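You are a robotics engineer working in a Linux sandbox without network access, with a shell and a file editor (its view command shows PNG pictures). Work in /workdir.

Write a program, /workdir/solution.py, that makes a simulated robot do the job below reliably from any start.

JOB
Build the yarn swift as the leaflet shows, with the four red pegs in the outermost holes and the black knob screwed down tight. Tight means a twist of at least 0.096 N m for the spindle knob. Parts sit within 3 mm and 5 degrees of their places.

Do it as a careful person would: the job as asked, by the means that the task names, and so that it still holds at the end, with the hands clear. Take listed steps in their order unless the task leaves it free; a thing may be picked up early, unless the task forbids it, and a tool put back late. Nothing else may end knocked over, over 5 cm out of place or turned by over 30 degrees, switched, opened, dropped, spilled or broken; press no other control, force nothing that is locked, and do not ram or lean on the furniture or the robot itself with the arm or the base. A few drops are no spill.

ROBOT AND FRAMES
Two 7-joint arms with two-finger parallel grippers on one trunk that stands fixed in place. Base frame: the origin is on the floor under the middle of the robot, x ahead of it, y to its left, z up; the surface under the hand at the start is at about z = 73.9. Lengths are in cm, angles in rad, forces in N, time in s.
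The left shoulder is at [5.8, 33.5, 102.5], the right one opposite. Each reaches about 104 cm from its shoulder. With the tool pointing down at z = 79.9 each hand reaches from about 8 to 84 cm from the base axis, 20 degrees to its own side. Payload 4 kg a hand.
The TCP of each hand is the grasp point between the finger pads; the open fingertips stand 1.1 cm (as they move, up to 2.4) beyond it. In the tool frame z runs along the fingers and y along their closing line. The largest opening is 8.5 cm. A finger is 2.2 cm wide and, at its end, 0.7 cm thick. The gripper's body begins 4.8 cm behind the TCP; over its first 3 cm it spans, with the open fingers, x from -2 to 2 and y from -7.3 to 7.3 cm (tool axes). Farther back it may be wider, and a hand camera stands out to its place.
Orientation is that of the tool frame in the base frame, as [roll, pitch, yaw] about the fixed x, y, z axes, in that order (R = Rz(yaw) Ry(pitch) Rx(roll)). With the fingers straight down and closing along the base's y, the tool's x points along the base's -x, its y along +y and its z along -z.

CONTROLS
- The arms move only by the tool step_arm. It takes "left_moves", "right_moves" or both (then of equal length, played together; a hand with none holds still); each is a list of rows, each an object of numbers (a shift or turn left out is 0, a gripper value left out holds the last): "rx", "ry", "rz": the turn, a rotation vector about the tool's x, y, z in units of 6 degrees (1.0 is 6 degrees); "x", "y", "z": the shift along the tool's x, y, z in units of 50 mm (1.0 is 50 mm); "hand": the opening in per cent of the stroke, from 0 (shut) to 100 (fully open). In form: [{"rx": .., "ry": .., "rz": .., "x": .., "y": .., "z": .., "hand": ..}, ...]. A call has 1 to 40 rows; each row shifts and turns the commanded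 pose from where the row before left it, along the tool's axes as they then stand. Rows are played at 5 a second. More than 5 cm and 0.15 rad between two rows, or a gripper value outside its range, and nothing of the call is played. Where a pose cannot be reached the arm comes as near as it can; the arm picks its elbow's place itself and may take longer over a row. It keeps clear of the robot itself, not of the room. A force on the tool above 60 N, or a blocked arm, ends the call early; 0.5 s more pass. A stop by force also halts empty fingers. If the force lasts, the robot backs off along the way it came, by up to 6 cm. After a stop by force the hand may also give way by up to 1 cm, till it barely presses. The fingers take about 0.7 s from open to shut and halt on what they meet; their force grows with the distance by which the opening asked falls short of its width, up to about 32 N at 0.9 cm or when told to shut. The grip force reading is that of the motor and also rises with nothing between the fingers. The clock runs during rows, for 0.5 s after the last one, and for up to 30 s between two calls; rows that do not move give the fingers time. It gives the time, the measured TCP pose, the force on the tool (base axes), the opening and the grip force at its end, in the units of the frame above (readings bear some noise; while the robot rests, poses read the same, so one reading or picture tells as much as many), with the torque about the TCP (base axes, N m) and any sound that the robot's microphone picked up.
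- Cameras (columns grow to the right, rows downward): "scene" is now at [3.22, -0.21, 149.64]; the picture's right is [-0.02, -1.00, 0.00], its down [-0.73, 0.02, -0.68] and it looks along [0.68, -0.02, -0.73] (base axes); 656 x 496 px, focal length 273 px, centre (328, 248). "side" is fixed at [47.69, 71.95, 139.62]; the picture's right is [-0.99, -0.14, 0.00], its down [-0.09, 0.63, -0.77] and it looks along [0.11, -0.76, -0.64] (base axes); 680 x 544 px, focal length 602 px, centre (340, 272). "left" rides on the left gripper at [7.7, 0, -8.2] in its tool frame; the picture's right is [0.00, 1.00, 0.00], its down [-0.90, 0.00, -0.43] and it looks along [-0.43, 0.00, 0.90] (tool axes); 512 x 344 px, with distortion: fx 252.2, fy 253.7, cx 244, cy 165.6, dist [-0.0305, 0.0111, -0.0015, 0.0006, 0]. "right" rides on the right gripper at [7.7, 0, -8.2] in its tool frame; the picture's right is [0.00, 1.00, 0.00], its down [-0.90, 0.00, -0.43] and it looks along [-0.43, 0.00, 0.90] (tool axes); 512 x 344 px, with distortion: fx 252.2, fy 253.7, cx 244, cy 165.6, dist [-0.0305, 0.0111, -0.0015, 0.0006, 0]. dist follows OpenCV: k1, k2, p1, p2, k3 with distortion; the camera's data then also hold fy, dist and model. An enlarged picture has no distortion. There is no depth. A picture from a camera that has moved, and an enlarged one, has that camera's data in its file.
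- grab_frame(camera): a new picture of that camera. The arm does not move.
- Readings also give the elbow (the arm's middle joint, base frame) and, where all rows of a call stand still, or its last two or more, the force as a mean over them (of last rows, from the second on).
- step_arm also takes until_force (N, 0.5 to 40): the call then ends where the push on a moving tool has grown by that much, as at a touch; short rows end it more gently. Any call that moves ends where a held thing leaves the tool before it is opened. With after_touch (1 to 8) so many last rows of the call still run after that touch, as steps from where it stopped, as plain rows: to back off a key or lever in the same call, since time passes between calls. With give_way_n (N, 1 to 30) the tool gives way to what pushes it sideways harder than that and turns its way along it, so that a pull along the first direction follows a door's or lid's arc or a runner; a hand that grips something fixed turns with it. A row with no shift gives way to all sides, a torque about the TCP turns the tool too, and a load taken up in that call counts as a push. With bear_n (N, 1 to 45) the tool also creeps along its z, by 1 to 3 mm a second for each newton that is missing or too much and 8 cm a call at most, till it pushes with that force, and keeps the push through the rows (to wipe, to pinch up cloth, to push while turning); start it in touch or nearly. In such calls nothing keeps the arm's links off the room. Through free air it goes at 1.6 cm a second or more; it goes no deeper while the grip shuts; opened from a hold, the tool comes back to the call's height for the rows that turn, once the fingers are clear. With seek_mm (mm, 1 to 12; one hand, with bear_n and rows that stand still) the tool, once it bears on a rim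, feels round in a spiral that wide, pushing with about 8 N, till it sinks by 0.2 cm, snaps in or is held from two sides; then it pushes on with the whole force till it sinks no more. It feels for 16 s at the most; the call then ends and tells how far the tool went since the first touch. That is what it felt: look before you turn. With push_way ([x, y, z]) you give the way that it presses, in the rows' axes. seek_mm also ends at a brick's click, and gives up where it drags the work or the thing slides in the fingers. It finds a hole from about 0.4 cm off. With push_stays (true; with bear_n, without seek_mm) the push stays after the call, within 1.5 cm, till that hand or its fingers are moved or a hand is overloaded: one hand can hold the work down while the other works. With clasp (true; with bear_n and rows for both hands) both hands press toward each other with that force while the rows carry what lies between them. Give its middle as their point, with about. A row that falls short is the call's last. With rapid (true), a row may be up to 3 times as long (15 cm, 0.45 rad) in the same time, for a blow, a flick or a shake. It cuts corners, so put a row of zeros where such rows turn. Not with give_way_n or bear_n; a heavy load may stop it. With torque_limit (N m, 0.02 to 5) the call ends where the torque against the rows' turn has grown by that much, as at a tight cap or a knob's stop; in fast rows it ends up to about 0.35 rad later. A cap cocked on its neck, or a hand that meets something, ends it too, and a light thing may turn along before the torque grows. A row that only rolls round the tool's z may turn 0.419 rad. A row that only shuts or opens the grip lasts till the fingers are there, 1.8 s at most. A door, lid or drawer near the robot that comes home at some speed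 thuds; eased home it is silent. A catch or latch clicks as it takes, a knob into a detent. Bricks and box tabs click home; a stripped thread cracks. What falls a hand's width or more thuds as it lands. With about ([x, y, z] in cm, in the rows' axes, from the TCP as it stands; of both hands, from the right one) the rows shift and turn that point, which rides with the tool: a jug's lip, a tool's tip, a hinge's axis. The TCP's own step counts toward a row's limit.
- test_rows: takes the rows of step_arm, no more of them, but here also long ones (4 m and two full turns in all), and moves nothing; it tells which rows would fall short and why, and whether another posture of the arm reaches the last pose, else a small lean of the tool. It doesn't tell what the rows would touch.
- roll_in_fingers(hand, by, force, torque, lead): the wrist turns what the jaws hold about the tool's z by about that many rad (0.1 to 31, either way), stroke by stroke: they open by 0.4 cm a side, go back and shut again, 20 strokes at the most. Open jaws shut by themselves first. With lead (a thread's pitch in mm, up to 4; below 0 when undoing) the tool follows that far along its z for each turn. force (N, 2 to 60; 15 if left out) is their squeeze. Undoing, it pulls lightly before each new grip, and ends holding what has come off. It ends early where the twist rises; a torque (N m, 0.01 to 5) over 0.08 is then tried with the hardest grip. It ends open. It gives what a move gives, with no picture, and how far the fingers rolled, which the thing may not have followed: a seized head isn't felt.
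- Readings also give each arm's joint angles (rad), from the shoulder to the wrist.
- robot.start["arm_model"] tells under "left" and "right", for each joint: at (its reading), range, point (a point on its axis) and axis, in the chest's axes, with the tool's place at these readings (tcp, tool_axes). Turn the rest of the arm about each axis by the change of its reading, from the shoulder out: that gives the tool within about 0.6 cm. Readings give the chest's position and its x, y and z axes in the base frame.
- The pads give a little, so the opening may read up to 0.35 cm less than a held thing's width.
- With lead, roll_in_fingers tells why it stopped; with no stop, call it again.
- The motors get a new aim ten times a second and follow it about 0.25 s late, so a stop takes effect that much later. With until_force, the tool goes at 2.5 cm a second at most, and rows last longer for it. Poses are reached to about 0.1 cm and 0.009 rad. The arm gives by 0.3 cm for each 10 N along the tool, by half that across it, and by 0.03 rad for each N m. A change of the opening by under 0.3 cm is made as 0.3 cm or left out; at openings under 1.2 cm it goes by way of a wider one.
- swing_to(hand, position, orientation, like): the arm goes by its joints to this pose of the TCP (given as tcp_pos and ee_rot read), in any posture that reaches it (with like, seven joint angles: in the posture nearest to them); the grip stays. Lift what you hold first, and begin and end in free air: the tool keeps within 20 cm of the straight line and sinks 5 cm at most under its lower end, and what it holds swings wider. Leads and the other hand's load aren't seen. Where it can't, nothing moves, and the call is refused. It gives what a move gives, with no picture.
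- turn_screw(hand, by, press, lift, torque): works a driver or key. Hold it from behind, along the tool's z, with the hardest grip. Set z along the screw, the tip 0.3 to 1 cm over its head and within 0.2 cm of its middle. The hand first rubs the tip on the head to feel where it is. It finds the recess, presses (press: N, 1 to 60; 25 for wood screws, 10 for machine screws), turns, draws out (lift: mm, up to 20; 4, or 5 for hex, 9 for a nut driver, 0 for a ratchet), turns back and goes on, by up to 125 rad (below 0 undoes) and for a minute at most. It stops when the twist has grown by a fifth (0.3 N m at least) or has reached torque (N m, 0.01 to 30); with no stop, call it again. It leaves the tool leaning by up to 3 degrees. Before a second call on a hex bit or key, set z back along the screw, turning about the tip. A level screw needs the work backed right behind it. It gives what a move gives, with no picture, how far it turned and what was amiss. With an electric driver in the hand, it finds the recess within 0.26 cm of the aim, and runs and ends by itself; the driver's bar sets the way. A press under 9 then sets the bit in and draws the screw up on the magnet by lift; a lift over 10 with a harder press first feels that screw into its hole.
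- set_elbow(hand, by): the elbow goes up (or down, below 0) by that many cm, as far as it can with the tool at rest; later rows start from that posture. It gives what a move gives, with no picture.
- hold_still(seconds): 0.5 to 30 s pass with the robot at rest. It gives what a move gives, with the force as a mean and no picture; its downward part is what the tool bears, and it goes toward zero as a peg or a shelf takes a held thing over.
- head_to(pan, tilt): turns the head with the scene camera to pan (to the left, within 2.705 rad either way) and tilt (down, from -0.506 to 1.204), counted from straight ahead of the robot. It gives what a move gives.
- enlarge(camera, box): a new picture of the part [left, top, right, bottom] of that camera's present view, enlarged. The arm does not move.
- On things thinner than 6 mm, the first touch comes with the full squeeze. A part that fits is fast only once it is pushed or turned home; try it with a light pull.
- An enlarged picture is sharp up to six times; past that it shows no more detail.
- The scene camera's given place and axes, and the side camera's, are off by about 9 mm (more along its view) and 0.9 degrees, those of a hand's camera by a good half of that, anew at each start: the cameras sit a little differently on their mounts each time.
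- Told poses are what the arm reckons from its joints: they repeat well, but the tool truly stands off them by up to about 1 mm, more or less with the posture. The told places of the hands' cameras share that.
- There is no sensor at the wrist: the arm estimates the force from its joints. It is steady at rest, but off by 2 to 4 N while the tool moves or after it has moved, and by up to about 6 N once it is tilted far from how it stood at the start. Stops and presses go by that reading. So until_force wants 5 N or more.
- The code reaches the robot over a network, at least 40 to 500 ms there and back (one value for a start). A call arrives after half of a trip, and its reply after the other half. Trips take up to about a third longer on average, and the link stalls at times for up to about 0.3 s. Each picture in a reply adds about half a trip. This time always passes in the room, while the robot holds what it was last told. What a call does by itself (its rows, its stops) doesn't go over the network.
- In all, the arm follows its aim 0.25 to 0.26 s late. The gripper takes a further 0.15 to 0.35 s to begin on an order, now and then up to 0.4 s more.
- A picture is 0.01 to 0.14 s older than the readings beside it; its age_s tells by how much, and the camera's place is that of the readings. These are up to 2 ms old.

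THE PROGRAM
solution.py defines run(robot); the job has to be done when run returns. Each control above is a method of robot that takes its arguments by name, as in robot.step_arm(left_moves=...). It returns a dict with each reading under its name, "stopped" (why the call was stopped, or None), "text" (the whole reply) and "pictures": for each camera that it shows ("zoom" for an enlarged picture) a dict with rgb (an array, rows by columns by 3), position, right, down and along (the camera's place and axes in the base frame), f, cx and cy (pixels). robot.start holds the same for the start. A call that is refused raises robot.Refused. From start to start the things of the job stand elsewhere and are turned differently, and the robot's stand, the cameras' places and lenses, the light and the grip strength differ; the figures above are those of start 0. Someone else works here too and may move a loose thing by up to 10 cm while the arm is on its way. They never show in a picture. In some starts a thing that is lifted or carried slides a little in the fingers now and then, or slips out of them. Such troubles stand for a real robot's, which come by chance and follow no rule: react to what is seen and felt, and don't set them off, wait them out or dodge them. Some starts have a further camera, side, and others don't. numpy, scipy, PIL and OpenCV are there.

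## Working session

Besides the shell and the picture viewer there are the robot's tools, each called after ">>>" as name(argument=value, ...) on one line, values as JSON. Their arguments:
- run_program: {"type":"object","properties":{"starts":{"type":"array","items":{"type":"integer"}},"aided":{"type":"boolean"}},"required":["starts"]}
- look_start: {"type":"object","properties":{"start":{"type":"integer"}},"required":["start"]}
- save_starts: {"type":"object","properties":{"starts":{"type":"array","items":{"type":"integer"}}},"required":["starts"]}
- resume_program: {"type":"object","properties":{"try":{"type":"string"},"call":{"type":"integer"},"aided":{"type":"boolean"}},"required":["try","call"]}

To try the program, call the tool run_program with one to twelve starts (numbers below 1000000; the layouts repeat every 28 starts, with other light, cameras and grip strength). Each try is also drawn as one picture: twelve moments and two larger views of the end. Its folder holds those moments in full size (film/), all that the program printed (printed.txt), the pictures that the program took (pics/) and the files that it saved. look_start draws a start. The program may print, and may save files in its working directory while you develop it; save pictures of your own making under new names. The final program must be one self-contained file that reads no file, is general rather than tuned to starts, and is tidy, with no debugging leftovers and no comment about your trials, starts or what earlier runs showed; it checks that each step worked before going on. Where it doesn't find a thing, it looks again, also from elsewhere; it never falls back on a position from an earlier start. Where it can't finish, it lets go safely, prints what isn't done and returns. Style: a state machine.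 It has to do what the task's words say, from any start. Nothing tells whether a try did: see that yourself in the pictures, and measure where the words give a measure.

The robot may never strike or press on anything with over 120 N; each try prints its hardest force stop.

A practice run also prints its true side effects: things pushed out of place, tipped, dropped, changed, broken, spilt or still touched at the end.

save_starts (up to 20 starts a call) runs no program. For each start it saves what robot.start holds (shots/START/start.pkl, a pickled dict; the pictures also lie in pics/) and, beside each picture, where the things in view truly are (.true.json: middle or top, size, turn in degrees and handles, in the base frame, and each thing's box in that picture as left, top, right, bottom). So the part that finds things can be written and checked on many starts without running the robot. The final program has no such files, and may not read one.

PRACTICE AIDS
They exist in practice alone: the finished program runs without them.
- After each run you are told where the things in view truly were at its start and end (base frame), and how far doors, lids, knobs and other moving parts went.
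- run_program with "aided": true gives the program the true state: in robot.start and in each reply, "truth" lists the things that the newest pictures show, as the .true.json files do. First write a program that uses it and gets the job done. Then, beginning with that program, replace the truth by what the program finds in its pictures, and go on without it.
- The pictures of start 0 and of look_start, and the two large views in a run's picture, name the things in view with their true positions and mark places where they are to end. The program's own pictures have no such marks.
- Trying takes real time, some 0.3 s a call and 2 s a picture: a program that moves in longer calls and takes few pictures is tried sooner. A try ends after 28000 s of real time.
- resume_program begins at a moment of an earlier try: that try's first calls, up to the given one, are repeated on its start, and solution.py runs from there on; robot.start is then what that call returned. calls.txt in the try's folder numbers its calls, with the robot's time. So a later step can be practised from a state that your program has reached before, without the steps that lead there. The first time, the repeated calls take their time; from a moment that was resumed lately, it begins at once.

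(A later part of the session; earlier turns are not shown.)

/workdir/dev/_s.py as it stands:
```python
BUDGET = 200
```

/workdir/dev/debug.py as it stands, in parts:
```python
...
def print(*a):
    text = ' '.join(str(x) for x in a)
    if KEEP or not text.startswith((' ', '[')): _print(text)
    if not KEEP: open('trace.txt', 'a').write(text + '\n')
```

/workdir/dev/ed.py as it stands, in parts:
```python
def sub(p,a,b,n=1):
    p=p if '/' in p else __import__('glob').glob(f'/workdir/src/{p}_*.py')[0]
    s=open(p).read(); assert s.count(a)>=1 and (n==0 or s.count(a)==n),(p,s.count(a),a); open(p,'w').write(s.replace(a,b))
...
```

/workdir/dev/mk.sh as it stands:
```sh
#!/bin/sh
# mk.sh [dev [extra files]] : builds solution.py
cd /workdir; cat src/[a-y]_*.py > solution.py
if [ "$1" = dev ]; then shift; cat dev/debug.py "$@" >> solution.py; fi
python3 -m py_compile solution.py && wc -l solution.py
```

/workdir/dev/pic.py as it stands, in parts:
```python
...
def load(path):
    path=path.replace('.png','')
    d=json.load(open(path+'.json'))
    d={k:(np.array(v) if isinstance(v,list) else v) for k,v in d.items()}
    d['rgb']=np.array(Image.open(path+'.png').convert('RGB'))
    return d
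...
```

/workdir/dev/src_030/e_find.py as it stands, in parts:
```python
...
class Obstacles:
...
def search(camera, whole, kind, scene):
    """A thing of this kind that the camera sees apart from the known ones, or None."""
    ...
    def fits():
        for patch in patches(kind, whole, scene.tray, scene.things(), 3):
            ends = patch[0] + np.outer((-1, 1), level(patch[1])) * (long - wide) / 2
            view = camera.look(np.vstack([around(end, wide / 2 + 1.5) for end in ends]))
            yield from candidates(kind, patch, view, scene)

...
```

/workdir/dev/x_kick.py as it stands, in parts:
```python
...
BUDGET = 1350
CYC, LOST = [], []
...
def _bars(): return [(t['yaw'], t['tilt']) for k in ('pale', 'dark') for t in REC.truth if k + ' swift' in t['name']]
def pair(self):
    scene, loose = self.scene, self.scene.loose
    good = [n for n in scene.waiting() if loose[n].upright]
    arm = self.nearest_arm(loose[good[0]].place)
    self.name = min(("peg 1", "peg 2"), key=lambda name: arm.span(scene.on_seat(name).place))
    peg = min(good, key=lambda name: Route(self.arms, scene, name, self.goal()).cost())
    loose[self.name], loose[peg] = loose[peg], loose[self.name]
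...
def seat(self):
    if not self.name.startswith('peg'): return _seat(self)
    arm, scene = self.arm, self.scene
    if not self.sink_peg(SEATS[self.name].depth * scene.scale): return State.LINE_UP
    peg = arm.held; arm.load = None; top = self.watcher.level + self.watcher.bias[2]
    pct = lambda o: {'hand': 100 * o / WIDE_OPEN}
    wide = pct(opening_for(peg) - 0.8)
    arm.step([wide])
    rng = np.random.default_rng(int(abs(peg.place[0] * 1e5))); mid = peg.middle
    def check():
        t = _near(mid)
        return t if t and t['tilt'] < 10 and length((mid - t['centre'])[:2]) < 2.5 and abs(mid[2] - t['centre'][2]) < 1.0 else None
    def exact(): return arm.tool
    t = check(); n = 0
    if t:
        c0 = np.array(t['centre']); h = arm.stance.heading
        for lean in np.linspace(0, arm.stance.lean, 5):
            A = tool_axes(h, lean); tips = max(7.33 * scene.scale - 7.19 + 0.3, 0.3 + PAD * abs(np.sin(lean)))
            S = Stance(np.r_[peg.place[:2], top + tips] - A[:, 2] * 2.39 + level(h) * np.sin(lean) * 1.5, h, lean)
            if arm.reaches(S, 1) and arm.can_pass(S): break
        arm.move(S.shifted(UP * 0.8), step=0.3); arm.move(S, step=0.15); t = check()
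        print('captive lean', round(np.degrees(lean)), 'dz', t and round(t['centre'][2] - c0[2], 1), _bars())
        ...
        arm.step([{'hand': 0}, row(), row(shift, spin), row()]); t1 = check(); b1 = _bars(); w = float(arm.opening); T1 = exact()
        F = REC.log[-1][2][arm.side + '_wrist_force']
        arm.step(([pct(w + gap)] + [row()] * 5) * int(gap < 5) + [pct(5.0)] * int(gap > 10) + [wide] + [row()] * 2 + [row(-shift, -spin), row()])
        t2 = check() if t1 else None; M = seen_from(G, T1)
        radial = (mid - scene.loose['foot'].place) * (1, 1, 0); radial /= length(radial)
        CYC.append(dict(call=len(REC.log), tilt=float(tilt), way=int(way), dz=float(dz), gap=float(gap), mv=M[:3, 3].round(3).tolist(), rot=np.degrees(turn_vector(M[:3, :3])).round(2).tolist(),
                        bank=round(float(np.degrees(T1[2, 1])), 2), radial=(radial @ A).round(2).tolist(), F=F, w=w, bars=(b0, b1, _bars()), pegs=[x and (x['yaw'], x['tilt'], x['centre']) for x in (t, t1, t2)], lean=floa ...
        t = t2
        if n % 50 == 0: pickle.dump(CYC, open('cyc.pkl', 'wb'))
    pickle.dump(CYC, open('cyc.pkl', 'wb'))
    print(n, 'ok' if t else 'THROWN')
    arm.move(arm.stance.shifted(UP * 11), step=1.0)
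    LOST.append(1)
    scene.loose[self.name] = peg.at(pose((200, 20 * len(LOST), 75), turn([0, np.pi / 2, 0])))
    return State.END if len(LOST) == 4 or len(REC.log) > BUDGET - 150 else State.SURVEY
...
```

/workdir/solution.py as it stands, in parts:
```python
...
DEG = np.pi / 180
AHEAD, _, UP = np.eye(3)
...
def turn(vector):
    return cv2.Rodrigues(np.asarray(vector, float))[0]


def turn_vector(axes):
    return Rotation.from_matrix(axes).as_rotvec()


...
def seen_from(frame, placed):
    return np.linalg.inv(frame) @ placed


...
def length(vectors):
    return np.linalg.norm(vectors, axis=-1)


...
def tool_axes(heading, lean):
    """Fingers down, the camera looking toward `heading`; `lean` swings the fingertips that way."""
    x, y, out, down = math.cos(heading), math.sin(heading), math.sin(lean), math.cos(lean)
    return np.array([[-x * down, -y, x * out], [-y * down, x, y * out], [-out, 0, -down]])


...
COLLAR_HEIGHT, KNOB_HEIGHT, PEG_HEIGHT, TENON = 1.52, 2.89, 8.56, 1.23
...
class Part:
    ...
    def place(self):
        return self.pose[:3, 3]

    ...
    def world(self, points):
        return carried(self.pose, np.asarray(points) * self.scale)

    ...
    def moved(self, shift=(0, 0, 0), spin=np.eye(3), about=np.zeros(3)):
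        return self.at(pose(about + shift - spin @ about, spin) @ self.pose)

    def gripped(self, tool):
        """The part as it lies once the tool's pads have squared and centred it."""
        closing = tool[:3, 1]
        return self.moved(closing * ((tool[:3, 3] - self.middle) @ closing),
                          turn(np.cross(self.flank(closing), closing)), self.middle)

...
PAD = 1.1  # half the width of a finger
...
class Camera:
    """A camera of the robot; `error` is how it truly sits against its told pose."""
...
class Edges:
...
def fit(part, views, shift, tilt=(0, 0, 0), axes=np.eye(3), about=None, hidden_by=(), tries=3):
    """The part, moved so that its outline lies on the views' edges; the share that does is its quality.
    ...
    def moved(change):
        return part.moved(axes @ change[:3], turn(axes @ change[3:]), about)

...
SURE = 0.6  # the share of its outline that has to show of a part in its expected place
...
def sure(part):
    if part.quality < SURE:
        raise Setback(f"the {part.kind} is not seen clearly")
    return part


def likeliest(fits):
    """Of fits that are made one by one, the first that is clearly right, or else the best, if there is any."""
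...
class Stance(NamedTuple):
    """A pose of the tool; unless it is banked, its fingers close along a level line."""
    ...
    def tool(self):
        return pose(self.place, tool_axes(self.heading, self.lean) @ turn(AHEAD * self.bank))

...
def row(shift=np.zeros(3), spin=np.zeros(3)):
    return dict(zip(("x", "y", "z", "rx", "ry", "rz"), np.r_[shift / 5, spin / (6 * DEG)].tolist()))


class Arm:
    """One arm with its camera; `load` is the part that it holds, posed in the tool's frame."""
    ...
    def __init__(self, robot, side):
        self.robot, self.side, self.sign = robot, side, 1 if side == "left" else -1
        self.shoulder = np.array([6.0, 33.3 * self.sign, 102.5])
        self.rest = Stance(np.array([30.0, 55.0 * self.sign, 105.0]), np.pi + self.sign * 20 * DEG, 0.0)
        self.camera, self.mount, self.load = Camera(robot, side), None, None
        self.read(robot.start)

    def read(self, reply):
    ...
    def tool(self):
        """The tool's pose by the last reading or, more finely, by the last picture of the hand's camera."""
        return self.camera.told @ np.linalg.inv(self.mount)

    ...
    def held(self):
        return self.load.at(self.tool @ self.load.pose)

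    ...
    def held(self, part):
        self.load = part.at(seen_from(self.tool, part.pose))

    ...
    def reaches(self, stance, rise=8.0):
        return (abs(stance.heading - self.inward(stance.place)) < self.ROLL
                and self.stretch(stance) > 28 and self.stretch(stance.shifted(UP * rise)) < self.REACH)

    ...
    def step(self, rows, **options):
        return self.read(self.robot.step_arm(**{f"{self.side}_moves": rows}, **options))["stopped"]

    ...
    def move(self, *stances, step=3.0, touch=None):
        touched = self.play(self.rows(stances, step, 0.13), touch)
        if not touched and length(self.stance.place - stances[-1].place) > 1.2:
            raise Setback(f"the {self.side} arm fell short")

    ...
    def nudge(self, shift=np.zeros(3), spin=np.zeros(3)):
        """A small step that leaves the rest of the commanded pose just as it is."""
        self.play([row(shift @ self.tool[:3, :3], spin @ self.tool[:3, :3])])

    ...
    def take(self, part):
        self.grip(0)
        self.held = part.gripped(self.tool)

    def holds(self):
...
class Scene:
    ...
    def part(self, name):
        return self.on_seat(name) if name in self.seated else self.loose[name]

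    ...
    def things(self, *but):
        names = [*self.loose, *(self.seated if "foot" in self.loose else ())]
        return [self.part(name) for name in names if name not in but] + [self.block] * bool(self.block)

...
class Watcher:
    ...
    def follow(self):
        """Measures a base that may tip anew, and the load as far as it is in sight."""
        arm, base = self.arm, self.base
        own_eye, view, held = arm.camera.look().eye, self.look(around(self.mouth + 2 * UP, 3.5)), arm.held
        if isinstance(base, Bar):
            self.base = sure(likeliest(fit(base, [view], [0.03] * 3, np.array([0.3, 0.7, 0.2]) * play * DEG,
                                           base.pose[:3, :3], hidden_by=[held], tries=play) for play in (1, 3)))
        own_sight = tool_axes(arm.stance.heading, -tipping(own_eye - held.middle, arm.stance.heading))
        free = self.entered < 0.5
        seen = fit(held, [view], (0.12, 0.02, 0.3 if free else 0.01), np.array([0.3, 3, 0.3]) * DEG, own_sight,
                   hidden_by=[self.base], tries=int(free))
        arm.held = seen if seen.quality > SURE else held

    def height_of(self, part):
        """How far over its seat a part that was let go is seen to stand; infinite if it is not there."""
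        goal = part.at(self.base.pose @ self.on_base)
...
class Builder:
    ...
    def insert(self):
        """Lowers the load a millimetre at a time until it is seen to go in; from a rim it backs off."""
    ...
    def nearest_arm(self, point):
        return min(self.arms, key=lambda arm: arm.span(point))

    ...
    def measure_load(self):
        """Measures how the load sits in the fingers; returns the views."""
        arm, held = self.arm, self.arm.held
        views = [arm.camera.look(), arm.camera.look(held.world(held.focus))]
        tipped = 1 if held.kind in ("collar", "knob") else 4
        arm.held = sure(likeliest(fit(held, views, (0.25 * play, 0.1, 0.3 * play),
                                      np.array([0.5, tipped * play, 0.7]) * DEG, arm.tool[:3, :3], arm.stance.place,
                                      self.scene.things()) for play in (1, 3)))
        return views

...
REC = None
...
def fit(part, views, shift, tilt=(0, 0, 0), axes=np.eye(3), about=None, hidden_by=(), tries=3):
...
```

```bash
cd /workdir && awk '{k=$1$2; if(k in s)print; s[k]=1}' dev/dk.txt | grep -v "tilt 0>0 dyaw  [+-][01]"; awk '{k=$1$2; if(k in s)print; s[k]=1}' dev/dk.txt | grep -c "tilt 0>0 dyaw  [+-][01]"; awk '{print $8}' dev/dk.txt | sort -n | uniq -c | tr '\n' ';'; grep -n -A60 "FETCH peg" runs/030_start41/trace.txt | sed -n 1,52p | cut -c1-150
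```

```text
026  0  peg 3 ent 1 lean -16 dz +0.0 tilt 2>0 dyaw  +0 bars [0, 0]>[0, 0] pressed 0.02 tip [-0.2 -0.1]
026  0  peg 4 ent 1 lean -16 dz +0.0 tilt 1>0 dyaw  +0 bars [0, 0]>[0, 0] pressed 0.09 tip [ 0.  -0.3]
026  1  peg 2 ent 1 lean -16 dz +0.0 tilt 1>0 dyaw  +0 bars [0, 0]>[0, 0] pressed 0.05 tip [-0.   0.1]
026 11  peg 4 ent 1 lean -16 dz +0.0 tilt 1>0 dyaw  -1 bars [0, 0]>[0, 0] pressed -0.02 tip [ 0.2 -0.1]
026 12  peg 2 ent 1 lean -14 dz -0.2 tilt 1>0 dyaw  +0 bars [0, 0]>[0, 0] pressed 0.10 tip [-0.1  0.3]
026 30  peg 2 ent 1 lean -15 dz -6.7 tilt 0>26 dyaw -21 bars [0, 4]>[0, 4] pressed 0.06 tip [0.1 0.3]
026 30  peg 1 ent 2 lean -22 dz -0.2 tilt 0>1 dyaw  +0 bars [0, 0]>[0, 1] pressed 0.04 tip [-0.3 -0.1]
026 30  peg 2 ent 1 lean   1 dz -0.6 tilt 2>2 dyaw  +0 bars [0, 1]>[0, 2] pressed 0.26 tip [0.  0.2]
026 30  peg 2 ent 1 lean -59 dz -7.1 tilt 17>90 dyaw -333 bars [8, 8]>[8, 8] pressed 0.00 tip [-0.  -0.1]
026 46  peg 2 ent 1 lean -16 dz +0.0 tilt 1>0 dyaw  +0 bars [0, 0]>[0, 0] pressed 0.06 tip [-0.1 -0.3]
026  7  peg 4 ent 1 lean  39 dz +0.1 tilt 1>0 dyaw  +0 bars [0, 0]>[0, 0] pressed 0.10 tip [0.3 0. ]
027 15  peg 2 ent 1 lean -16 dz -0.2 tilt 1>0 dyaw  +0 bars [0, 0]>[0, 0] pressed 0.12 tip [-0.1 -0.3]
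027 18  peg 1 ent 1 lean -15 dz -0.8 tilt 0>2 dyaw  +0 bars [0, 0]>[0, 2] pressed 0.04 tip [-0.1  0.2]
027  6  peg 2 ent 2 lean -15 dz -0.1 tilt 1>0 dyaw  +0 bars [0, 0]>[0, 0] pressed 0.09 tip [ 0.3 -0.2]
027  6  peg 4 ent 1 lean -60 dz +0.1 tilt 1>0 dyaw  +0 bars [0, 0]>[0, 0] pressed 0.11 tip [-0.3  0.2]
030 33  peg 1 ent 1 lean -14 dz +0.0 tilt 1>0 dyaw  +0 bars [0, 0]>[0, 0] pressed 0.09 tip [-0.2  0.2]
030 42  peg 3 ent 1 lean -28 dz +0.0 tilt 1>0 dyaw  +0 bars [0, 0]>[0, 0] pressed 0.10 tip [-0.1 -0.1]
030 43  peg 2 ent 1 lean -15 dz -0.1 tilt 1>0 dyaw  -1 bars [0, 0]>[0, 0] pressed 0.16 tip [-0.1  0.3]
030 44  peg 1 ent 2 lean -14 dz -1.2 tilt 1>4 dyaw  +0 bars [0, 0]>[0, 4] pressed 0.12 tip [ 0.  -0.1]
030 44  peg 2 ent 6 lean -16 dz +0.1 tilt 1>0 dyaw  +0 bars [0, 0]>[0, 0] pressed 0.13 tip [ 0.4 -0.3]
030 44  peg 1 ent 1 lean -56 dz +0.0 tilt 1>0 dyaw  +0 bars [0, 0]>[0, 0] pressed 0.05 tip [0.3 0.2]
78
      3 -60;      2 -59;      1 -56;      1 -49;      1 -38;      5 -34;      1 -29;      9 -28;     15 -22;      4 -21;      1 -17;     16 -16;     49 -15;      6 -14;      1 -13;      4 -8;      1 -0;      1 0;      1 1;      1 29;      2 30;      1 34;      2 39;216:[555] t=858.5 FETCH peg 1 left
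217-   grasp left [65.58 55.5  79.34] h-40 l-15
218-   [560] #217 sight l peg q0.89 moved [-0.16 -0.12  0.1 ] err [-0.1  -0.05  0.01] tilt 0.0/0
219-[562] t=875.5 LINE_UP peg 1 left
220-   placing [80.19 44.79 83.68] h-29 l-15
221-   [572] #218 __init__ r dark q0.93 moved [-0.1   0.12 -0.09] err [ 0.    0.01 -0.05] tilt 0.5/0 dyaw -0.3
222-   watcher 60 cm, 10 deg
223-   [574] #219 measure_load l peg q0.74 moved [-0.07 -0.04 -0.04] err [-0.18 -0.01 -0.04] tilt 0.7/0
224-   [575] #220 measure l dark q0.93 moved [-0.06  0.01  0.03] err [-0.06  0.02 -0.01] tilt 0.5/0 dyaw -0.2
225-   [578] #222 way [ 0.02  0.06 -1.24] tcpz 86.12 pressed 0.01 tip [-0.4  0.1] q[0.91 0.92]
226-   [581] #224 way [ 0.03 -0.02 -0.37] tcpz 85.23 pressed 0.01 tip [0.1 0.3] q[0.91 0.76]
227-   [584] #226 way [ 0.05 -0.03 -0.36] tcpz 85.23 pressed 0.02 tip [0.2 0.3] q[0.9  0.81]
228-   [587] #228 way [ 0.01 -0.01 -0.36] tcpz 85.23 pressed 0.02 tip [-0.5  0.6] q[0.91 0.77]
229-[587] t=905.3 INSERT peg 1 left
230-   [590] #230 way [ 0.01 -0.03 -0.26] tcpz 85.15 pressed 0.02 tip [-0.4  0.6] q[0.91 0.81]
231-   [593] #232 way [ 0.01 -0.04 -0.15] tcpz 85.03 pressed 0.02 tip [-0.5  0.6] q[0.92 0.9 ]
232-   [596] #234 way [ 0.01 -0.04 -0.04] tcpz 84.92 pressed 0.02 tip [-0.6  0.6] q[0.91 0.93]
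233-   [599] #236 way [ 0.01 -0.02  0.07] tcpz 84.83 pressed 0.03 tip [-0.5  0.6] q[0.92 0.89]
234-   [602] #238 way [ 0.01 -0.05  0.17] tcpz 84.73 pressed 0.03 tip [-0.5  0.6] q[0.91 0.8 ]
235-   [605] #240 way [ 0.01 -0.06  0.26] tcpz 84.61 pressed 0.03 tip [-0.7  0.6] q[0.91 0.8 ]
236-   [608] #242 way [-0.01 -0.04  0.37] tcpz 84.51 pressed 0.03 tip [-1.7  0.6] q[0.91 0.77]
237-[608] t=920.7 SEAT peg 1 left
238-   [611] #244 way [-0.02 -0.04  0.55] tcpz 84.35 pressed 0.01 tip [-0.5  0.2] q[0.91 0.8 ]
239-   [614] #246 follow r peg q0.73 moved [ 0.02 -0.   -0.01] err [-0.02  0.01 -0.  ] tilt 0.2/1
240-   [614] #246 way [-0.01 -0.04  0.77] tcpz 84.13 pressed 0.02 tip [-0.2 -0.1] q[0.91 0.73]
241-   [617] #248 way [-0.01 -0.03  0.95] tcpz 83.93 pressed 0.03 tip [-0.2 -0.1] q[0.91 0.77]
242-   [620] #250 follow r peg q0.66 moved [ 0.03 -0.01 -0.01] err [0.   0.03 0.01] tilt 0.2/1
243-   [620] #250 way [-0.01 -0.07  1.14] tcpz 83.74 pressed 0.04 tip [-0.2 -0.1] q[0.91 0.66]
244-   [623] #252 follow r peg q0.60 moved [-0.01  0.    0.01] err [-0.02  0.03 -0.01] tilt 0.2/1
245-   [623] #252 way [ 0.02 -0.03  1.2 ] tcpz 83.62 pressed 0.10 tip [-0.2 -0.1] q[0.92 0.6 ]
246-[625] t=936.8 VERIFY peg 1 left
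247-   [628] #253 __init__ r dark q0.91 moved [-0.08  0.25 -0.04] err [-0.08  0.04 -0.09] tilt 4.1/4 dyaw 0.1
248-   watcher 61 cm, 10 deg
249-   [629] #254 height_of r peg q0.97 moved [-0.04  0.02  0.05] err [-0.05  0.04 -0.  ] tilt 4.0/4
250-   => height over seat 0.05
251-[629] t=936.8 SURVEY peg 1 left
252-   [637] #255 sighting s pale q0.99 moved [ 0.    0.16 -0.01] err [0.01 0.05 0.04] tilt 0.2/0 dyaw -0.1
253-   [638] #256 sighting s dark q0.91 moved [ 0.1   0.23 -0.05] err [ 0.1   0.02 -0.11] tilt 3.9/4 dyaw 0.5
254-[641] t=950.6 CHOOSE peg 1 left
255:[642] t=950.6 FETCH peg 2 left
256-   grasp left [66.87 49.67 79.31] h5 l-15
257-   [647] #260 sight l peg q0.92 moved [-0.2  -0.2   0.18] err [-0.05 -0.1   0.05] tilt 0.0/0
258-   grasp left [66.67 49.47 79.48] h5 l-15
259-   [652] #261 sight l peg q0.90 moved [-0.01 -0.02  0.01] err [-0.06 -0.12  0.06] tilt 0.0/0
260-[654] t=971.6 LINE_UP peg 2 left
261-   placing [51.2  17.84 85.03] h39 l-15
262-   [662] #262 __init__ r dark q0.97 moved [-0.01  0.24 -0.08] err [ 0.04  0.08 -0.14] tilt 4.1/4 dyaw -0.5
263-   watcher 38 cm, 0 deg
264-   [664] #263 measure_load l peg q0.90 moved [-0.06  0.02 -0.09] err [-0.16 -0.09 -0.03] tilt 0.5/0
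265-   [665] #264 measure l dark q0.96 moved [-0.13 -0.11  0.17] err [-0.09 -0.03  0.03] tilt 4.0/4 dyaw 0.6
266-   [668] #266 way [ 0.02 -0.06 -1.24] tcpz 87.69 pressed -1.39 tip [-0.5  0.1] q[0.97 0.99]
267-   [671] #268 way [-0.   -0.02 -0.41] tcpz 86.84 pressed -1.39 tip [ 0.  -0.1] q[0.97 0.86]
```

```bash
cd /workdir && cat > dev/sl.py <<'E'
"""sl.py RUNS: how pegs sat in the fingers from the grip to the first measure"""
import sys,pickle,glob,numpy as np,re
from scipy.spatial.transform import Rotation as Ro
np.set_printoptions(precision=1,suppress=True,linewidth=250)
for d in [d for a in sys.argv[1:] for d in sorted(glob.glob(f'/workdir/runs/{a}'))]:
    L=[]
    for f in sorted(glob.glob(d+'/log*.pkl')):
        for name,kw,q in pickle.load(open(f,'rb')):
            q.pop('pictures',None); L.append((name,kw,q))
    pickle.dump(L,open(d+'/lite.pkl','wb'))
    F=pickle.load(open(d+'/fits.pkl','rb')); done=set()
    for i,f in enumerate(F):
        if f['who']=='measure_load' and f['part'][0]=='peg':
            n=f['n']; side=f['views'][0][2]
            g=max(k for k in range(n) if L[k][0]=='step_arm' and L[k][1].get(side+'_moves',[{}])[0].get('hand')==0)
            if g in done: continue
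            done.add(g); S=[]
            for k in range(g,n):
                if L[k][0]!='step_arm': continue
                q=L[k][2]; tcp=np.array(q[side+'_tcp_pos']); A=Ro.from_euler('xyz',q[side+'_ee_rot']).as_matrix()
                p=min((t for t in q['truth'] if 'swift peg' in t['name']),key=lambda t:np.linalg.norm(tcp-t['centre']))
                S.append(((p['centre']-tcp)@A,p['tilt'],np.degrees(q[side+'_ee_rot'][1])))
            if S[0][1]>20: continue
            a0,a1=f['part'][1][:3,2]@A,f['res'][1][:3,2]@A
            print(d.split('/')[-1][:3]+d.split('start')[-1].rjust(3),f'#{i}','rel',S[-1][0]-S[0][0],'tilts',[s[1] for s in S],f'dlean {S[-1][2]-S[0][2]:.1f} est fa {np.degrees(np.arcsin(a1[0])-np.arcsin(a0[0])):.1f} q{f["q"]:.2f}')
E
python3 dev/sl.py '026_*' '027_*' '030_*' '033_*' > dev/sl.txt; wc -l dev/sl.txt; python3 - <<'E'
import re,numpy as np
E=[]
for l in open('/workdir/dev/sl.txt'):
    rel=np.array(re.search(r'rel \[(.*?)\]',l)[1].split(),float); t=eval(re.search(r'tilts (\[.*?\])',l)[1]); e=float(re.search(r'fa (\S+)',l)[1])
    if max(t)>0 or abs(rel).max()>.15: print(l[:-1])
    else: E.append(e)
print(len(E),np.mean(E),np.std(E),np.percentile(np.abs(E),[50,90,97,100]))
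E
```

```text
83 dev/sl.txt
030 29 #762 rel [-0.2 -0.   0.2] tilts [0, 0, 0, 0, 0, 0] dlean 0.0 est fa -0.3 q0.88
030 31 #264 rel [-0. -0.  0.] tilts [0, 0, 0, 0, 1, 0, 0] dlean -0.3 est fa 0.1 q0.94
030 32 #449 rel [ 0.  -0.1 -0.1] tilts [5, 5, 5, 5, 5, 5, 5, 5] dlean 0.0 est fa 4.1 q0.78
030 35 #322 rel [-0.  0. -0.] tilts [0, 0, 0, 1, 0, 0] dlean 0.1 est fa 0.2 q0.94
030 36 #563 rel [0.1 0.  0.1] tilts [0, 0, 0, 0, 1, 1, 1, 1] dlean -0.3 est fa 0.2 q0.93
030 39 #269 rel [-0.1  0.1 -0.1] tilts [0, 0, 0, 3, 3, 3, 3] dlean 0.3 est fa 3.0 q0.95
030 43 #174 rel [0.  0.1 0. ] tilts [0, 0, 0, 1, 1, 1] dlean -0.2 est fa -0.1 q0.89
030 43 #220 rel [-0.1 -0.   0.5] tilts [0, 0, 0, 0, 0] dlean -0.2 est fa -0.1 q0.77
033 12 #204 rel [-0.1  0.   0. ] tilts [1, 1, 1, 0, 0, 0] dlean 0.0 est fa -0.4 q0.83
033 13 #300 rel [ 0. -0. -0.] tilts [0, 0, 0, 1, 1, 1] dlean 0.1 est fa -1.0 q0.84
033  7 #260 rel [-0.1  0.1 -0.1] tilts [0, 0, 0, 7, 7, 7, 7, 7, 7, 7, 7] dlean 0.1 est fa -7.0 q0.80
033  8 #193 rel [-0.  0.  0.] tilts [0, 0, 0, 0, 0, 0, 0, 0, 0, 1] dlean -0.1 est fa 0.2 q0.75
71 -0.3507042253521127 0.2852590813686274 [0.3 0.7 0.8 1.6]
```

```bash
cd /workdir && cat dev/ed.py && python3 - <<'E'
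import sys; sys.path.insert(0,'dev')
from ed import *
sub('f','''        self.camera, self.mount, self.load = Camera(robot, side), None, None
''','''        self.camera, self.mount, self.load, self.taken_upright = Camera(robot, side), None, None, False
''')
sub('f','''        self.held = part.gripped(self.tool)
''','''        self.held, self.taken_upright = part.gripped(self.tool), part.upright

    def note_load(self, seen):
        """Takes the load to sit as it was seen; of a peg that has not clearly slid, the grip tells the tilt better."""
        spin = np.cross(seen.axis, self.held.axis)
        slight = seen.kind == "peg" and length(spin) < (2 if self.taken_upright else 0.4) * DEG
        self.held = seen.moved(spin=turn(spin * slight), about=seen.world(UP * TENON))
''')
sub('j','''        free = self.entered < 0.5
        seen = fit(held, [view], (0.12, 0.02, 0.3 if free else 0.01), np.array([0.3, 3, 0.3]) * DEG, own_sight,
                   hidden_by=[self.base], tries=int(free))
        arm.held = seen if seen.quality > SURE else held
''','''        free = self.entered < 0.5
        tilt = np.array([0.3, 3, 0.3]) * DEG * (held.kind != "peg" or self.entered < -0.2)
        seen = fit(held, [view], (0.12, 0.02, 0.3 if free else 0.01), tilt, own_sight, hidden_by=[self.base],
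                   tries=int(free))
        if seen.quality > SURE:
            arm.note_load(seen)
''')
sub('k','''        arm.held = sure(likeliest(fit(held, views, (0.25 * play, 0.1, 0.3 * play),
                                      np.array([0.5, tipped * play, 0.7]) * DEG, arm.tool[:3, :3], arm.stance.place,
                                      self.scene.things()) for play in (1, 3)))
''','''        arm.note_load(sure(likeliest(fit(held, views, (0.25 * play, 0.1, 0.3 * play),
                                         np.array([0.5, tipped * play, 0.7]) * DEG, arm.tool[:3, :3],
                                         arm.stance.place, self.scene.things()) for play in (1, 3))))
''')
s=open('dev/x_kick.py').read()
a=s.index("    t = check(); n = 0"); b=s.index("    pickle.dump(CYC, open('cyc.pkl', 'wb'))\n    print(n,")
s=s[:a]+'''    t = check(); n = 0; h = arm.stance.heading; off = np.zeros(3); acc = 0.0; c0 = np.array(t['centre']) if t else 0; base = peg.place[:2].copy()
    while t and len(REC.log) < BUDGET:
        d = (np.array(t['centre']) - c0) * (1, 1, 0)
        if length(d) > 0.25: c0 = c0 + d; mid = mid + d; base += d[:2]; n += -n % 15
        if n % 15 == 0:
            for _ in range(9):
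                lean, deep = rng.choice([0, -15, -15, -28]) * DEG, bool(rng.integers(3) == 0)
                A = tool_axes(h, lean); tips = max(7.33 * scene.scale - 7.19 + 0.3, 0.3 + PAD * abs(np.sin(lean)))
                S = Stance(np.r_[base, top + (tips + 2 * np.cos(lean) if deep else 3.17)] - A[:, 2] * 0.39, h, lean)
                if arm.reaches(S, 1): break
            arm.move(S, step=0.3); t = check()
            if not t: break
        if abs(acc) > 0.1: d = -np.sign(acc) * 0.08 * arm.tool[:3, 1]; arm.nudge(d); base += d[:2]; acc = 0.0
        n += 1
        G = exact(); A = G[:3, :3]; b0 = _bars()
        fa = 1.4 * rng.choice([-1, 1]) if rng.random() < 0.05 else rng.choice([0, 0, 0.55, -0.55]); tilt, way = abs(fa), 1 if fa > 0 else 3
        dz = rng.choice([0.2, 0.1, 0.1, 0, 0, -0.1, -0.1]); gap = 0.2
        spin = np.array([0, fa * DEG, 0]); shift = (UP * dz) @ A + np.cross(spin, 2.5 * UP @ A)
        arm.step([{'hand': 0}, row(), row(shift, spin), row()]); t1 = check(); b1 = _bars(); w = float(arm.opening); T1 = exact()
        arm.step([pct(w + gap)] + [row()] * 4 + [wide] + [row(-shift, -spin), row()])
        t2 = check() if t1 else None; M = seen_from(G, T1)
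        if t1: acc = 0.7 * acc + 0.6 * (np.array(t1['centre']) - t['centre']) @ A[:, 1]
        radial = (mid - scene.loose['foot'].place) * (1, 1, 0); radial /= length(radial)
        CYC.append(dict(call=len(REC.log), tilt=float(tilt), way=int(way), dz=float(dz), gap=float(gap), mv=(T1 - G)[:3, 3].round(3).tolist(), rot=np.degrees(turn_vector(M[:3, :3])).round(2).tolist(), deep=deep,
                        radial=(radial @ A).round(2).tolist(), w=w, bars=(b0, b1, _bars()), pegs=[x and (x['yaw'], x['tilt'], x['centre']) for x in (t, t1, t2)], lean=float(lean), scale=float(scene.scale)))
        t = t2
        if n % 50 == 0: pickle.dump(CYC, open('cyc.pkl', 'wb'))
'''+s[b:]
s=s.replace("    arm.step([wide])\n","    arm.step([pct(arm.opening + 0.2)] + [row()] * 5 + [wide])\n")
s=s.replace("    arm = self.nearest_arm(loose[good[0]].place)\n","    if not good: raise ValueError('no peg left')\n    arm = self.nearest_arm(loose[good[0]].place)\n")
open('dev/x_kick2.py','w').write(s)
E
dev/mk.sh dev dev/_resume.py dev/x_kick2.py dev/_s.py && echo "BUDGET = 150" >> solution.py
```

```text
def sub(p,a,b,n=1):
    p=p if '/' in p else __import__('glob').glob(f'/workdir/src/{p}_*.py')[0]
    s=open(p).read(); assert s.count(a)>=1 and (n==0 or s.count(a)==n),(p,s.count(a),a); open(p,'w').write(s.replace(a,b))
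def cut(p,a,b,new=''):
    p=p if '/' in p else __import__('glob').glob(f'/workdir/src/{p}_*.py')[0]; s=open(p).read(); i=s.index(a); j=s.index(b,i); open(p,'w').write(s[:i]+new+s[j:])
2332 solution.py
```

>>> resume_program(try="030_start31", call=364, aided=true)

```text
start 31: the program ran to its end; ended at 817 s after 157 calls; force stops 0; side effects: none; picture: runs/034_start31/film.png
truly, at the start (base frame, cm): swift foot middle [62.7, -1.1, 78.6], turned -101.0 degrees; bearing collar middle [52.6, -25.6, 75.8], turned 77.0 degrees; pale swift arm middle [48.5, 20.9, 75.9], turned -101.0 degrees; dark swift arm middle [47.4, -17.5, 75.9], turned -101.0 degrees; red swift peg middle [67.2, 33.6, 79.6], turned -101.0 degrees; red swift peg middle [72.9, 32.5, 79.6], turned -101.0 degrees; red swift peg middle [66.1, 27.9, 79.6], turned -101.0 degrees; red swift peg middle [71.8, 26.8, 79.6], turned -101.0 degrees; spindle knob middle [61.8, -27.4, 76.5], turned 126.0 degrees; green project tray middle [56.8, 0.0, 75.5], turned -101.0 degrees
truly, at the end (base frame, cm): swift foot middle [62.6, -1.1, 78.6], turned -113.0 degrees; pale swift arm middle [62.6, -1.0, 79.8], turned -68.0 degrees; dark swift arm middle [62.6, -1.0, 79.7], turned -158.0 degrees; red swift peg middle [55.4, 17.1, 83.7], turned -107.0 degrees; red swift peg middle [72.9, 32.5, 79.6], turned -101.0 degrees; red swift peg middle [55.6, 20.5, 75.9], turned -70.0 degrees; red swift peg middle [71.8, 26.8, 79.6], turned -101.0 degrees; spindle knob middle [62.6, -1.1, 82.3], turned 2.0 degrees
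line_up: the peg is not in the hand
17 ok
Not done: seating the peg 1, seating the peg 2, seating the peg 3, seating the peg 4
```

```bash
cd /workdir; grep way runs/034_start31/trace.txt | cut -c1-120; python3 - <<'E'
import pickle
C=pickle.load(open('/workdir/runs/034_start31/cyc.pkl','rb'))
for c in C[::3]: print(round(c['lean'],2),c['deep'],c['tilt'],c['way'],c['dz'],c['mv'],c['rot'],c['w'],[p and (p[0],p[1],p[2][2]) for p in c['pegs']])
E
```

```text
   [61] #17 way [ 0.12 -0.08 -1.29] tcpz 86.70 pressed 0.01 tip [0.1 0.1] q[0.99 0.92]
   [64] #19 way [-0.06 -0.02 -0.38] tcpz 85.82 pressed 0.02 tip [0.1 0.1] q[0.96 0.94]
   [67] #21 way [-0.06 -0.03 -0.39] tcpz 85.83 pressed 0.01 tip [0.1 0.1] q[0.97 0.89]
   [70] #23 way [ 0.02  0.03 -0.4 ] tcpz 85.83 pressed 0.02 tip [0.7 0.5] q[0.98 0.9 ]
   [73] #25 way [ 0.02 -0.01 -0.41] tcpz 85.83 pressed 0.02 tip [ 0.6 -0. ] q[0.99 0.9 ]
   [76] #27 way [ 0.03  0.   -0.3 ] tcpz 85.72 pressed 0.02 tip [ 0.6 -0. ] q[0.97 0.86]
   [79] #29 way [ 0.03 -0.01 -0.21] tcpz 85.63 pressed 0.02 tip [ 0.6 -0. ] q[0.97 0.79]
   [82] #31 way [ 0.03 -0.02 -0.12] tcpz 85.54 pressed 0.02 tip [ 0.6 -0. ] q[0.97 0.85]
   [85] #33 way [ 0.03 -0.02 -0.01] tcpz 85.43 pressed 0.02 tip [ 0.6 -0. ] q[0.99 0.89]
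   [88] #35 way [-0.03 -0.    0.12] tcpz 85.29 pressed 0.01 tip [ 0.6 -0. ] q[0.97 0.84]
   [91] #37 way [-0.03 -0.01  0.22] tcpz 85.19 pressed 0.03 tip [ 0.6 -0. ] q[0.98 0.85]
   [94] #39 way [-0.03 -0.    0.32] tcpz 85.09 pressed 0.02 tip [ 0.6 -0. ] q[0.98 0.91]
   [97] #41 way [-0.05 -0.05  0.55] tcpz 84.84 pressed 0.03 tip [-0.1  0.1] q[0.96 0.79]
   [100] #43 way [-0.01  0.02  0.67] tcpz 84.68 pressed 0.08 tip [-0.1  0. ] q[0.98 0.79]
   [103] #45 way [-0.    0.03  0.87] tcpz 84.53 pressed 0.04 tip [-0.1  0.1] q[0.97 0.87]
   [106] #47 way [-0.01  0.01  1.16] tcpz 84.25 pressed 0.02 tip [-0.1  0.1] q[0.98 0.82]
   [109] #49 way [ 0.01 -0.03  1.2 ] tcpz 84.18 pressed 0.04 tip [-0.1  0.1] q[0.99 0.77]
   [112] #51 way [ 0.02 -0.02  1.23] tcpz 84.06 pressed 0.14 tip [-0.1  0.1] q[0.97 0.84]
-0.26 True 0.0 3 0.2 [0.0, -0.01, 0.23] [-0.0, -0.0, 0.0] 1.7 [(-102.0, 0, 83.7), (-102.0, 0, 83.9), (-103.0, 0, 83.7)]
-0.26 True 0.0 3 0.1 [0.01, 0.01, 0.13] [-0.11, -0.0, 0.0] 1.66 [(-104.0, 0, 83.7), (-104.0, 0, 83.8), (-104.0, 0, 83.7)]
-0.26 True 0.0 3 -0.1 [0.0, 0.0, -0.09] [-0.0, 0.0, 0.0] 1.66 [(-106.0, 0, 83.7), (-106.0, 0, 83.6), (-106.0, 0, 83.7)]
-0.26 True 0.0 3 0.2 [-0.02, 0.0, 0.2] [-0.0, 0.0, 0.0] 1.66 [(-106.0, 0, 83.7), (-106.0, 0, 83.9), (-107.0, 0, 83.7)]
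-0.26 True 0.0 3 0.1 [-0.01, -0.02, 0.13] [-0.0, 0.0, 0.0] 1.66 [(-106.0, 0, 83.7), (-106.0, 0, 83.8), (-106.0, 0, 83.7)]
-0.26 False 0.0 3 0.1 [-0.01, -0.02, 0.11] [0.03, 0.0, -0.11] 1.63 [(-106.0, 0, 83.7), (-107.0, 0, 83.8), (-107.0, 0, 83.7)]
```

```bash
cd /workdir && dev/mk.sh dev dev/x_kick2.py && echo "BUDGET = 1200" >> solution.py
```

```text
2330 solution.py
```

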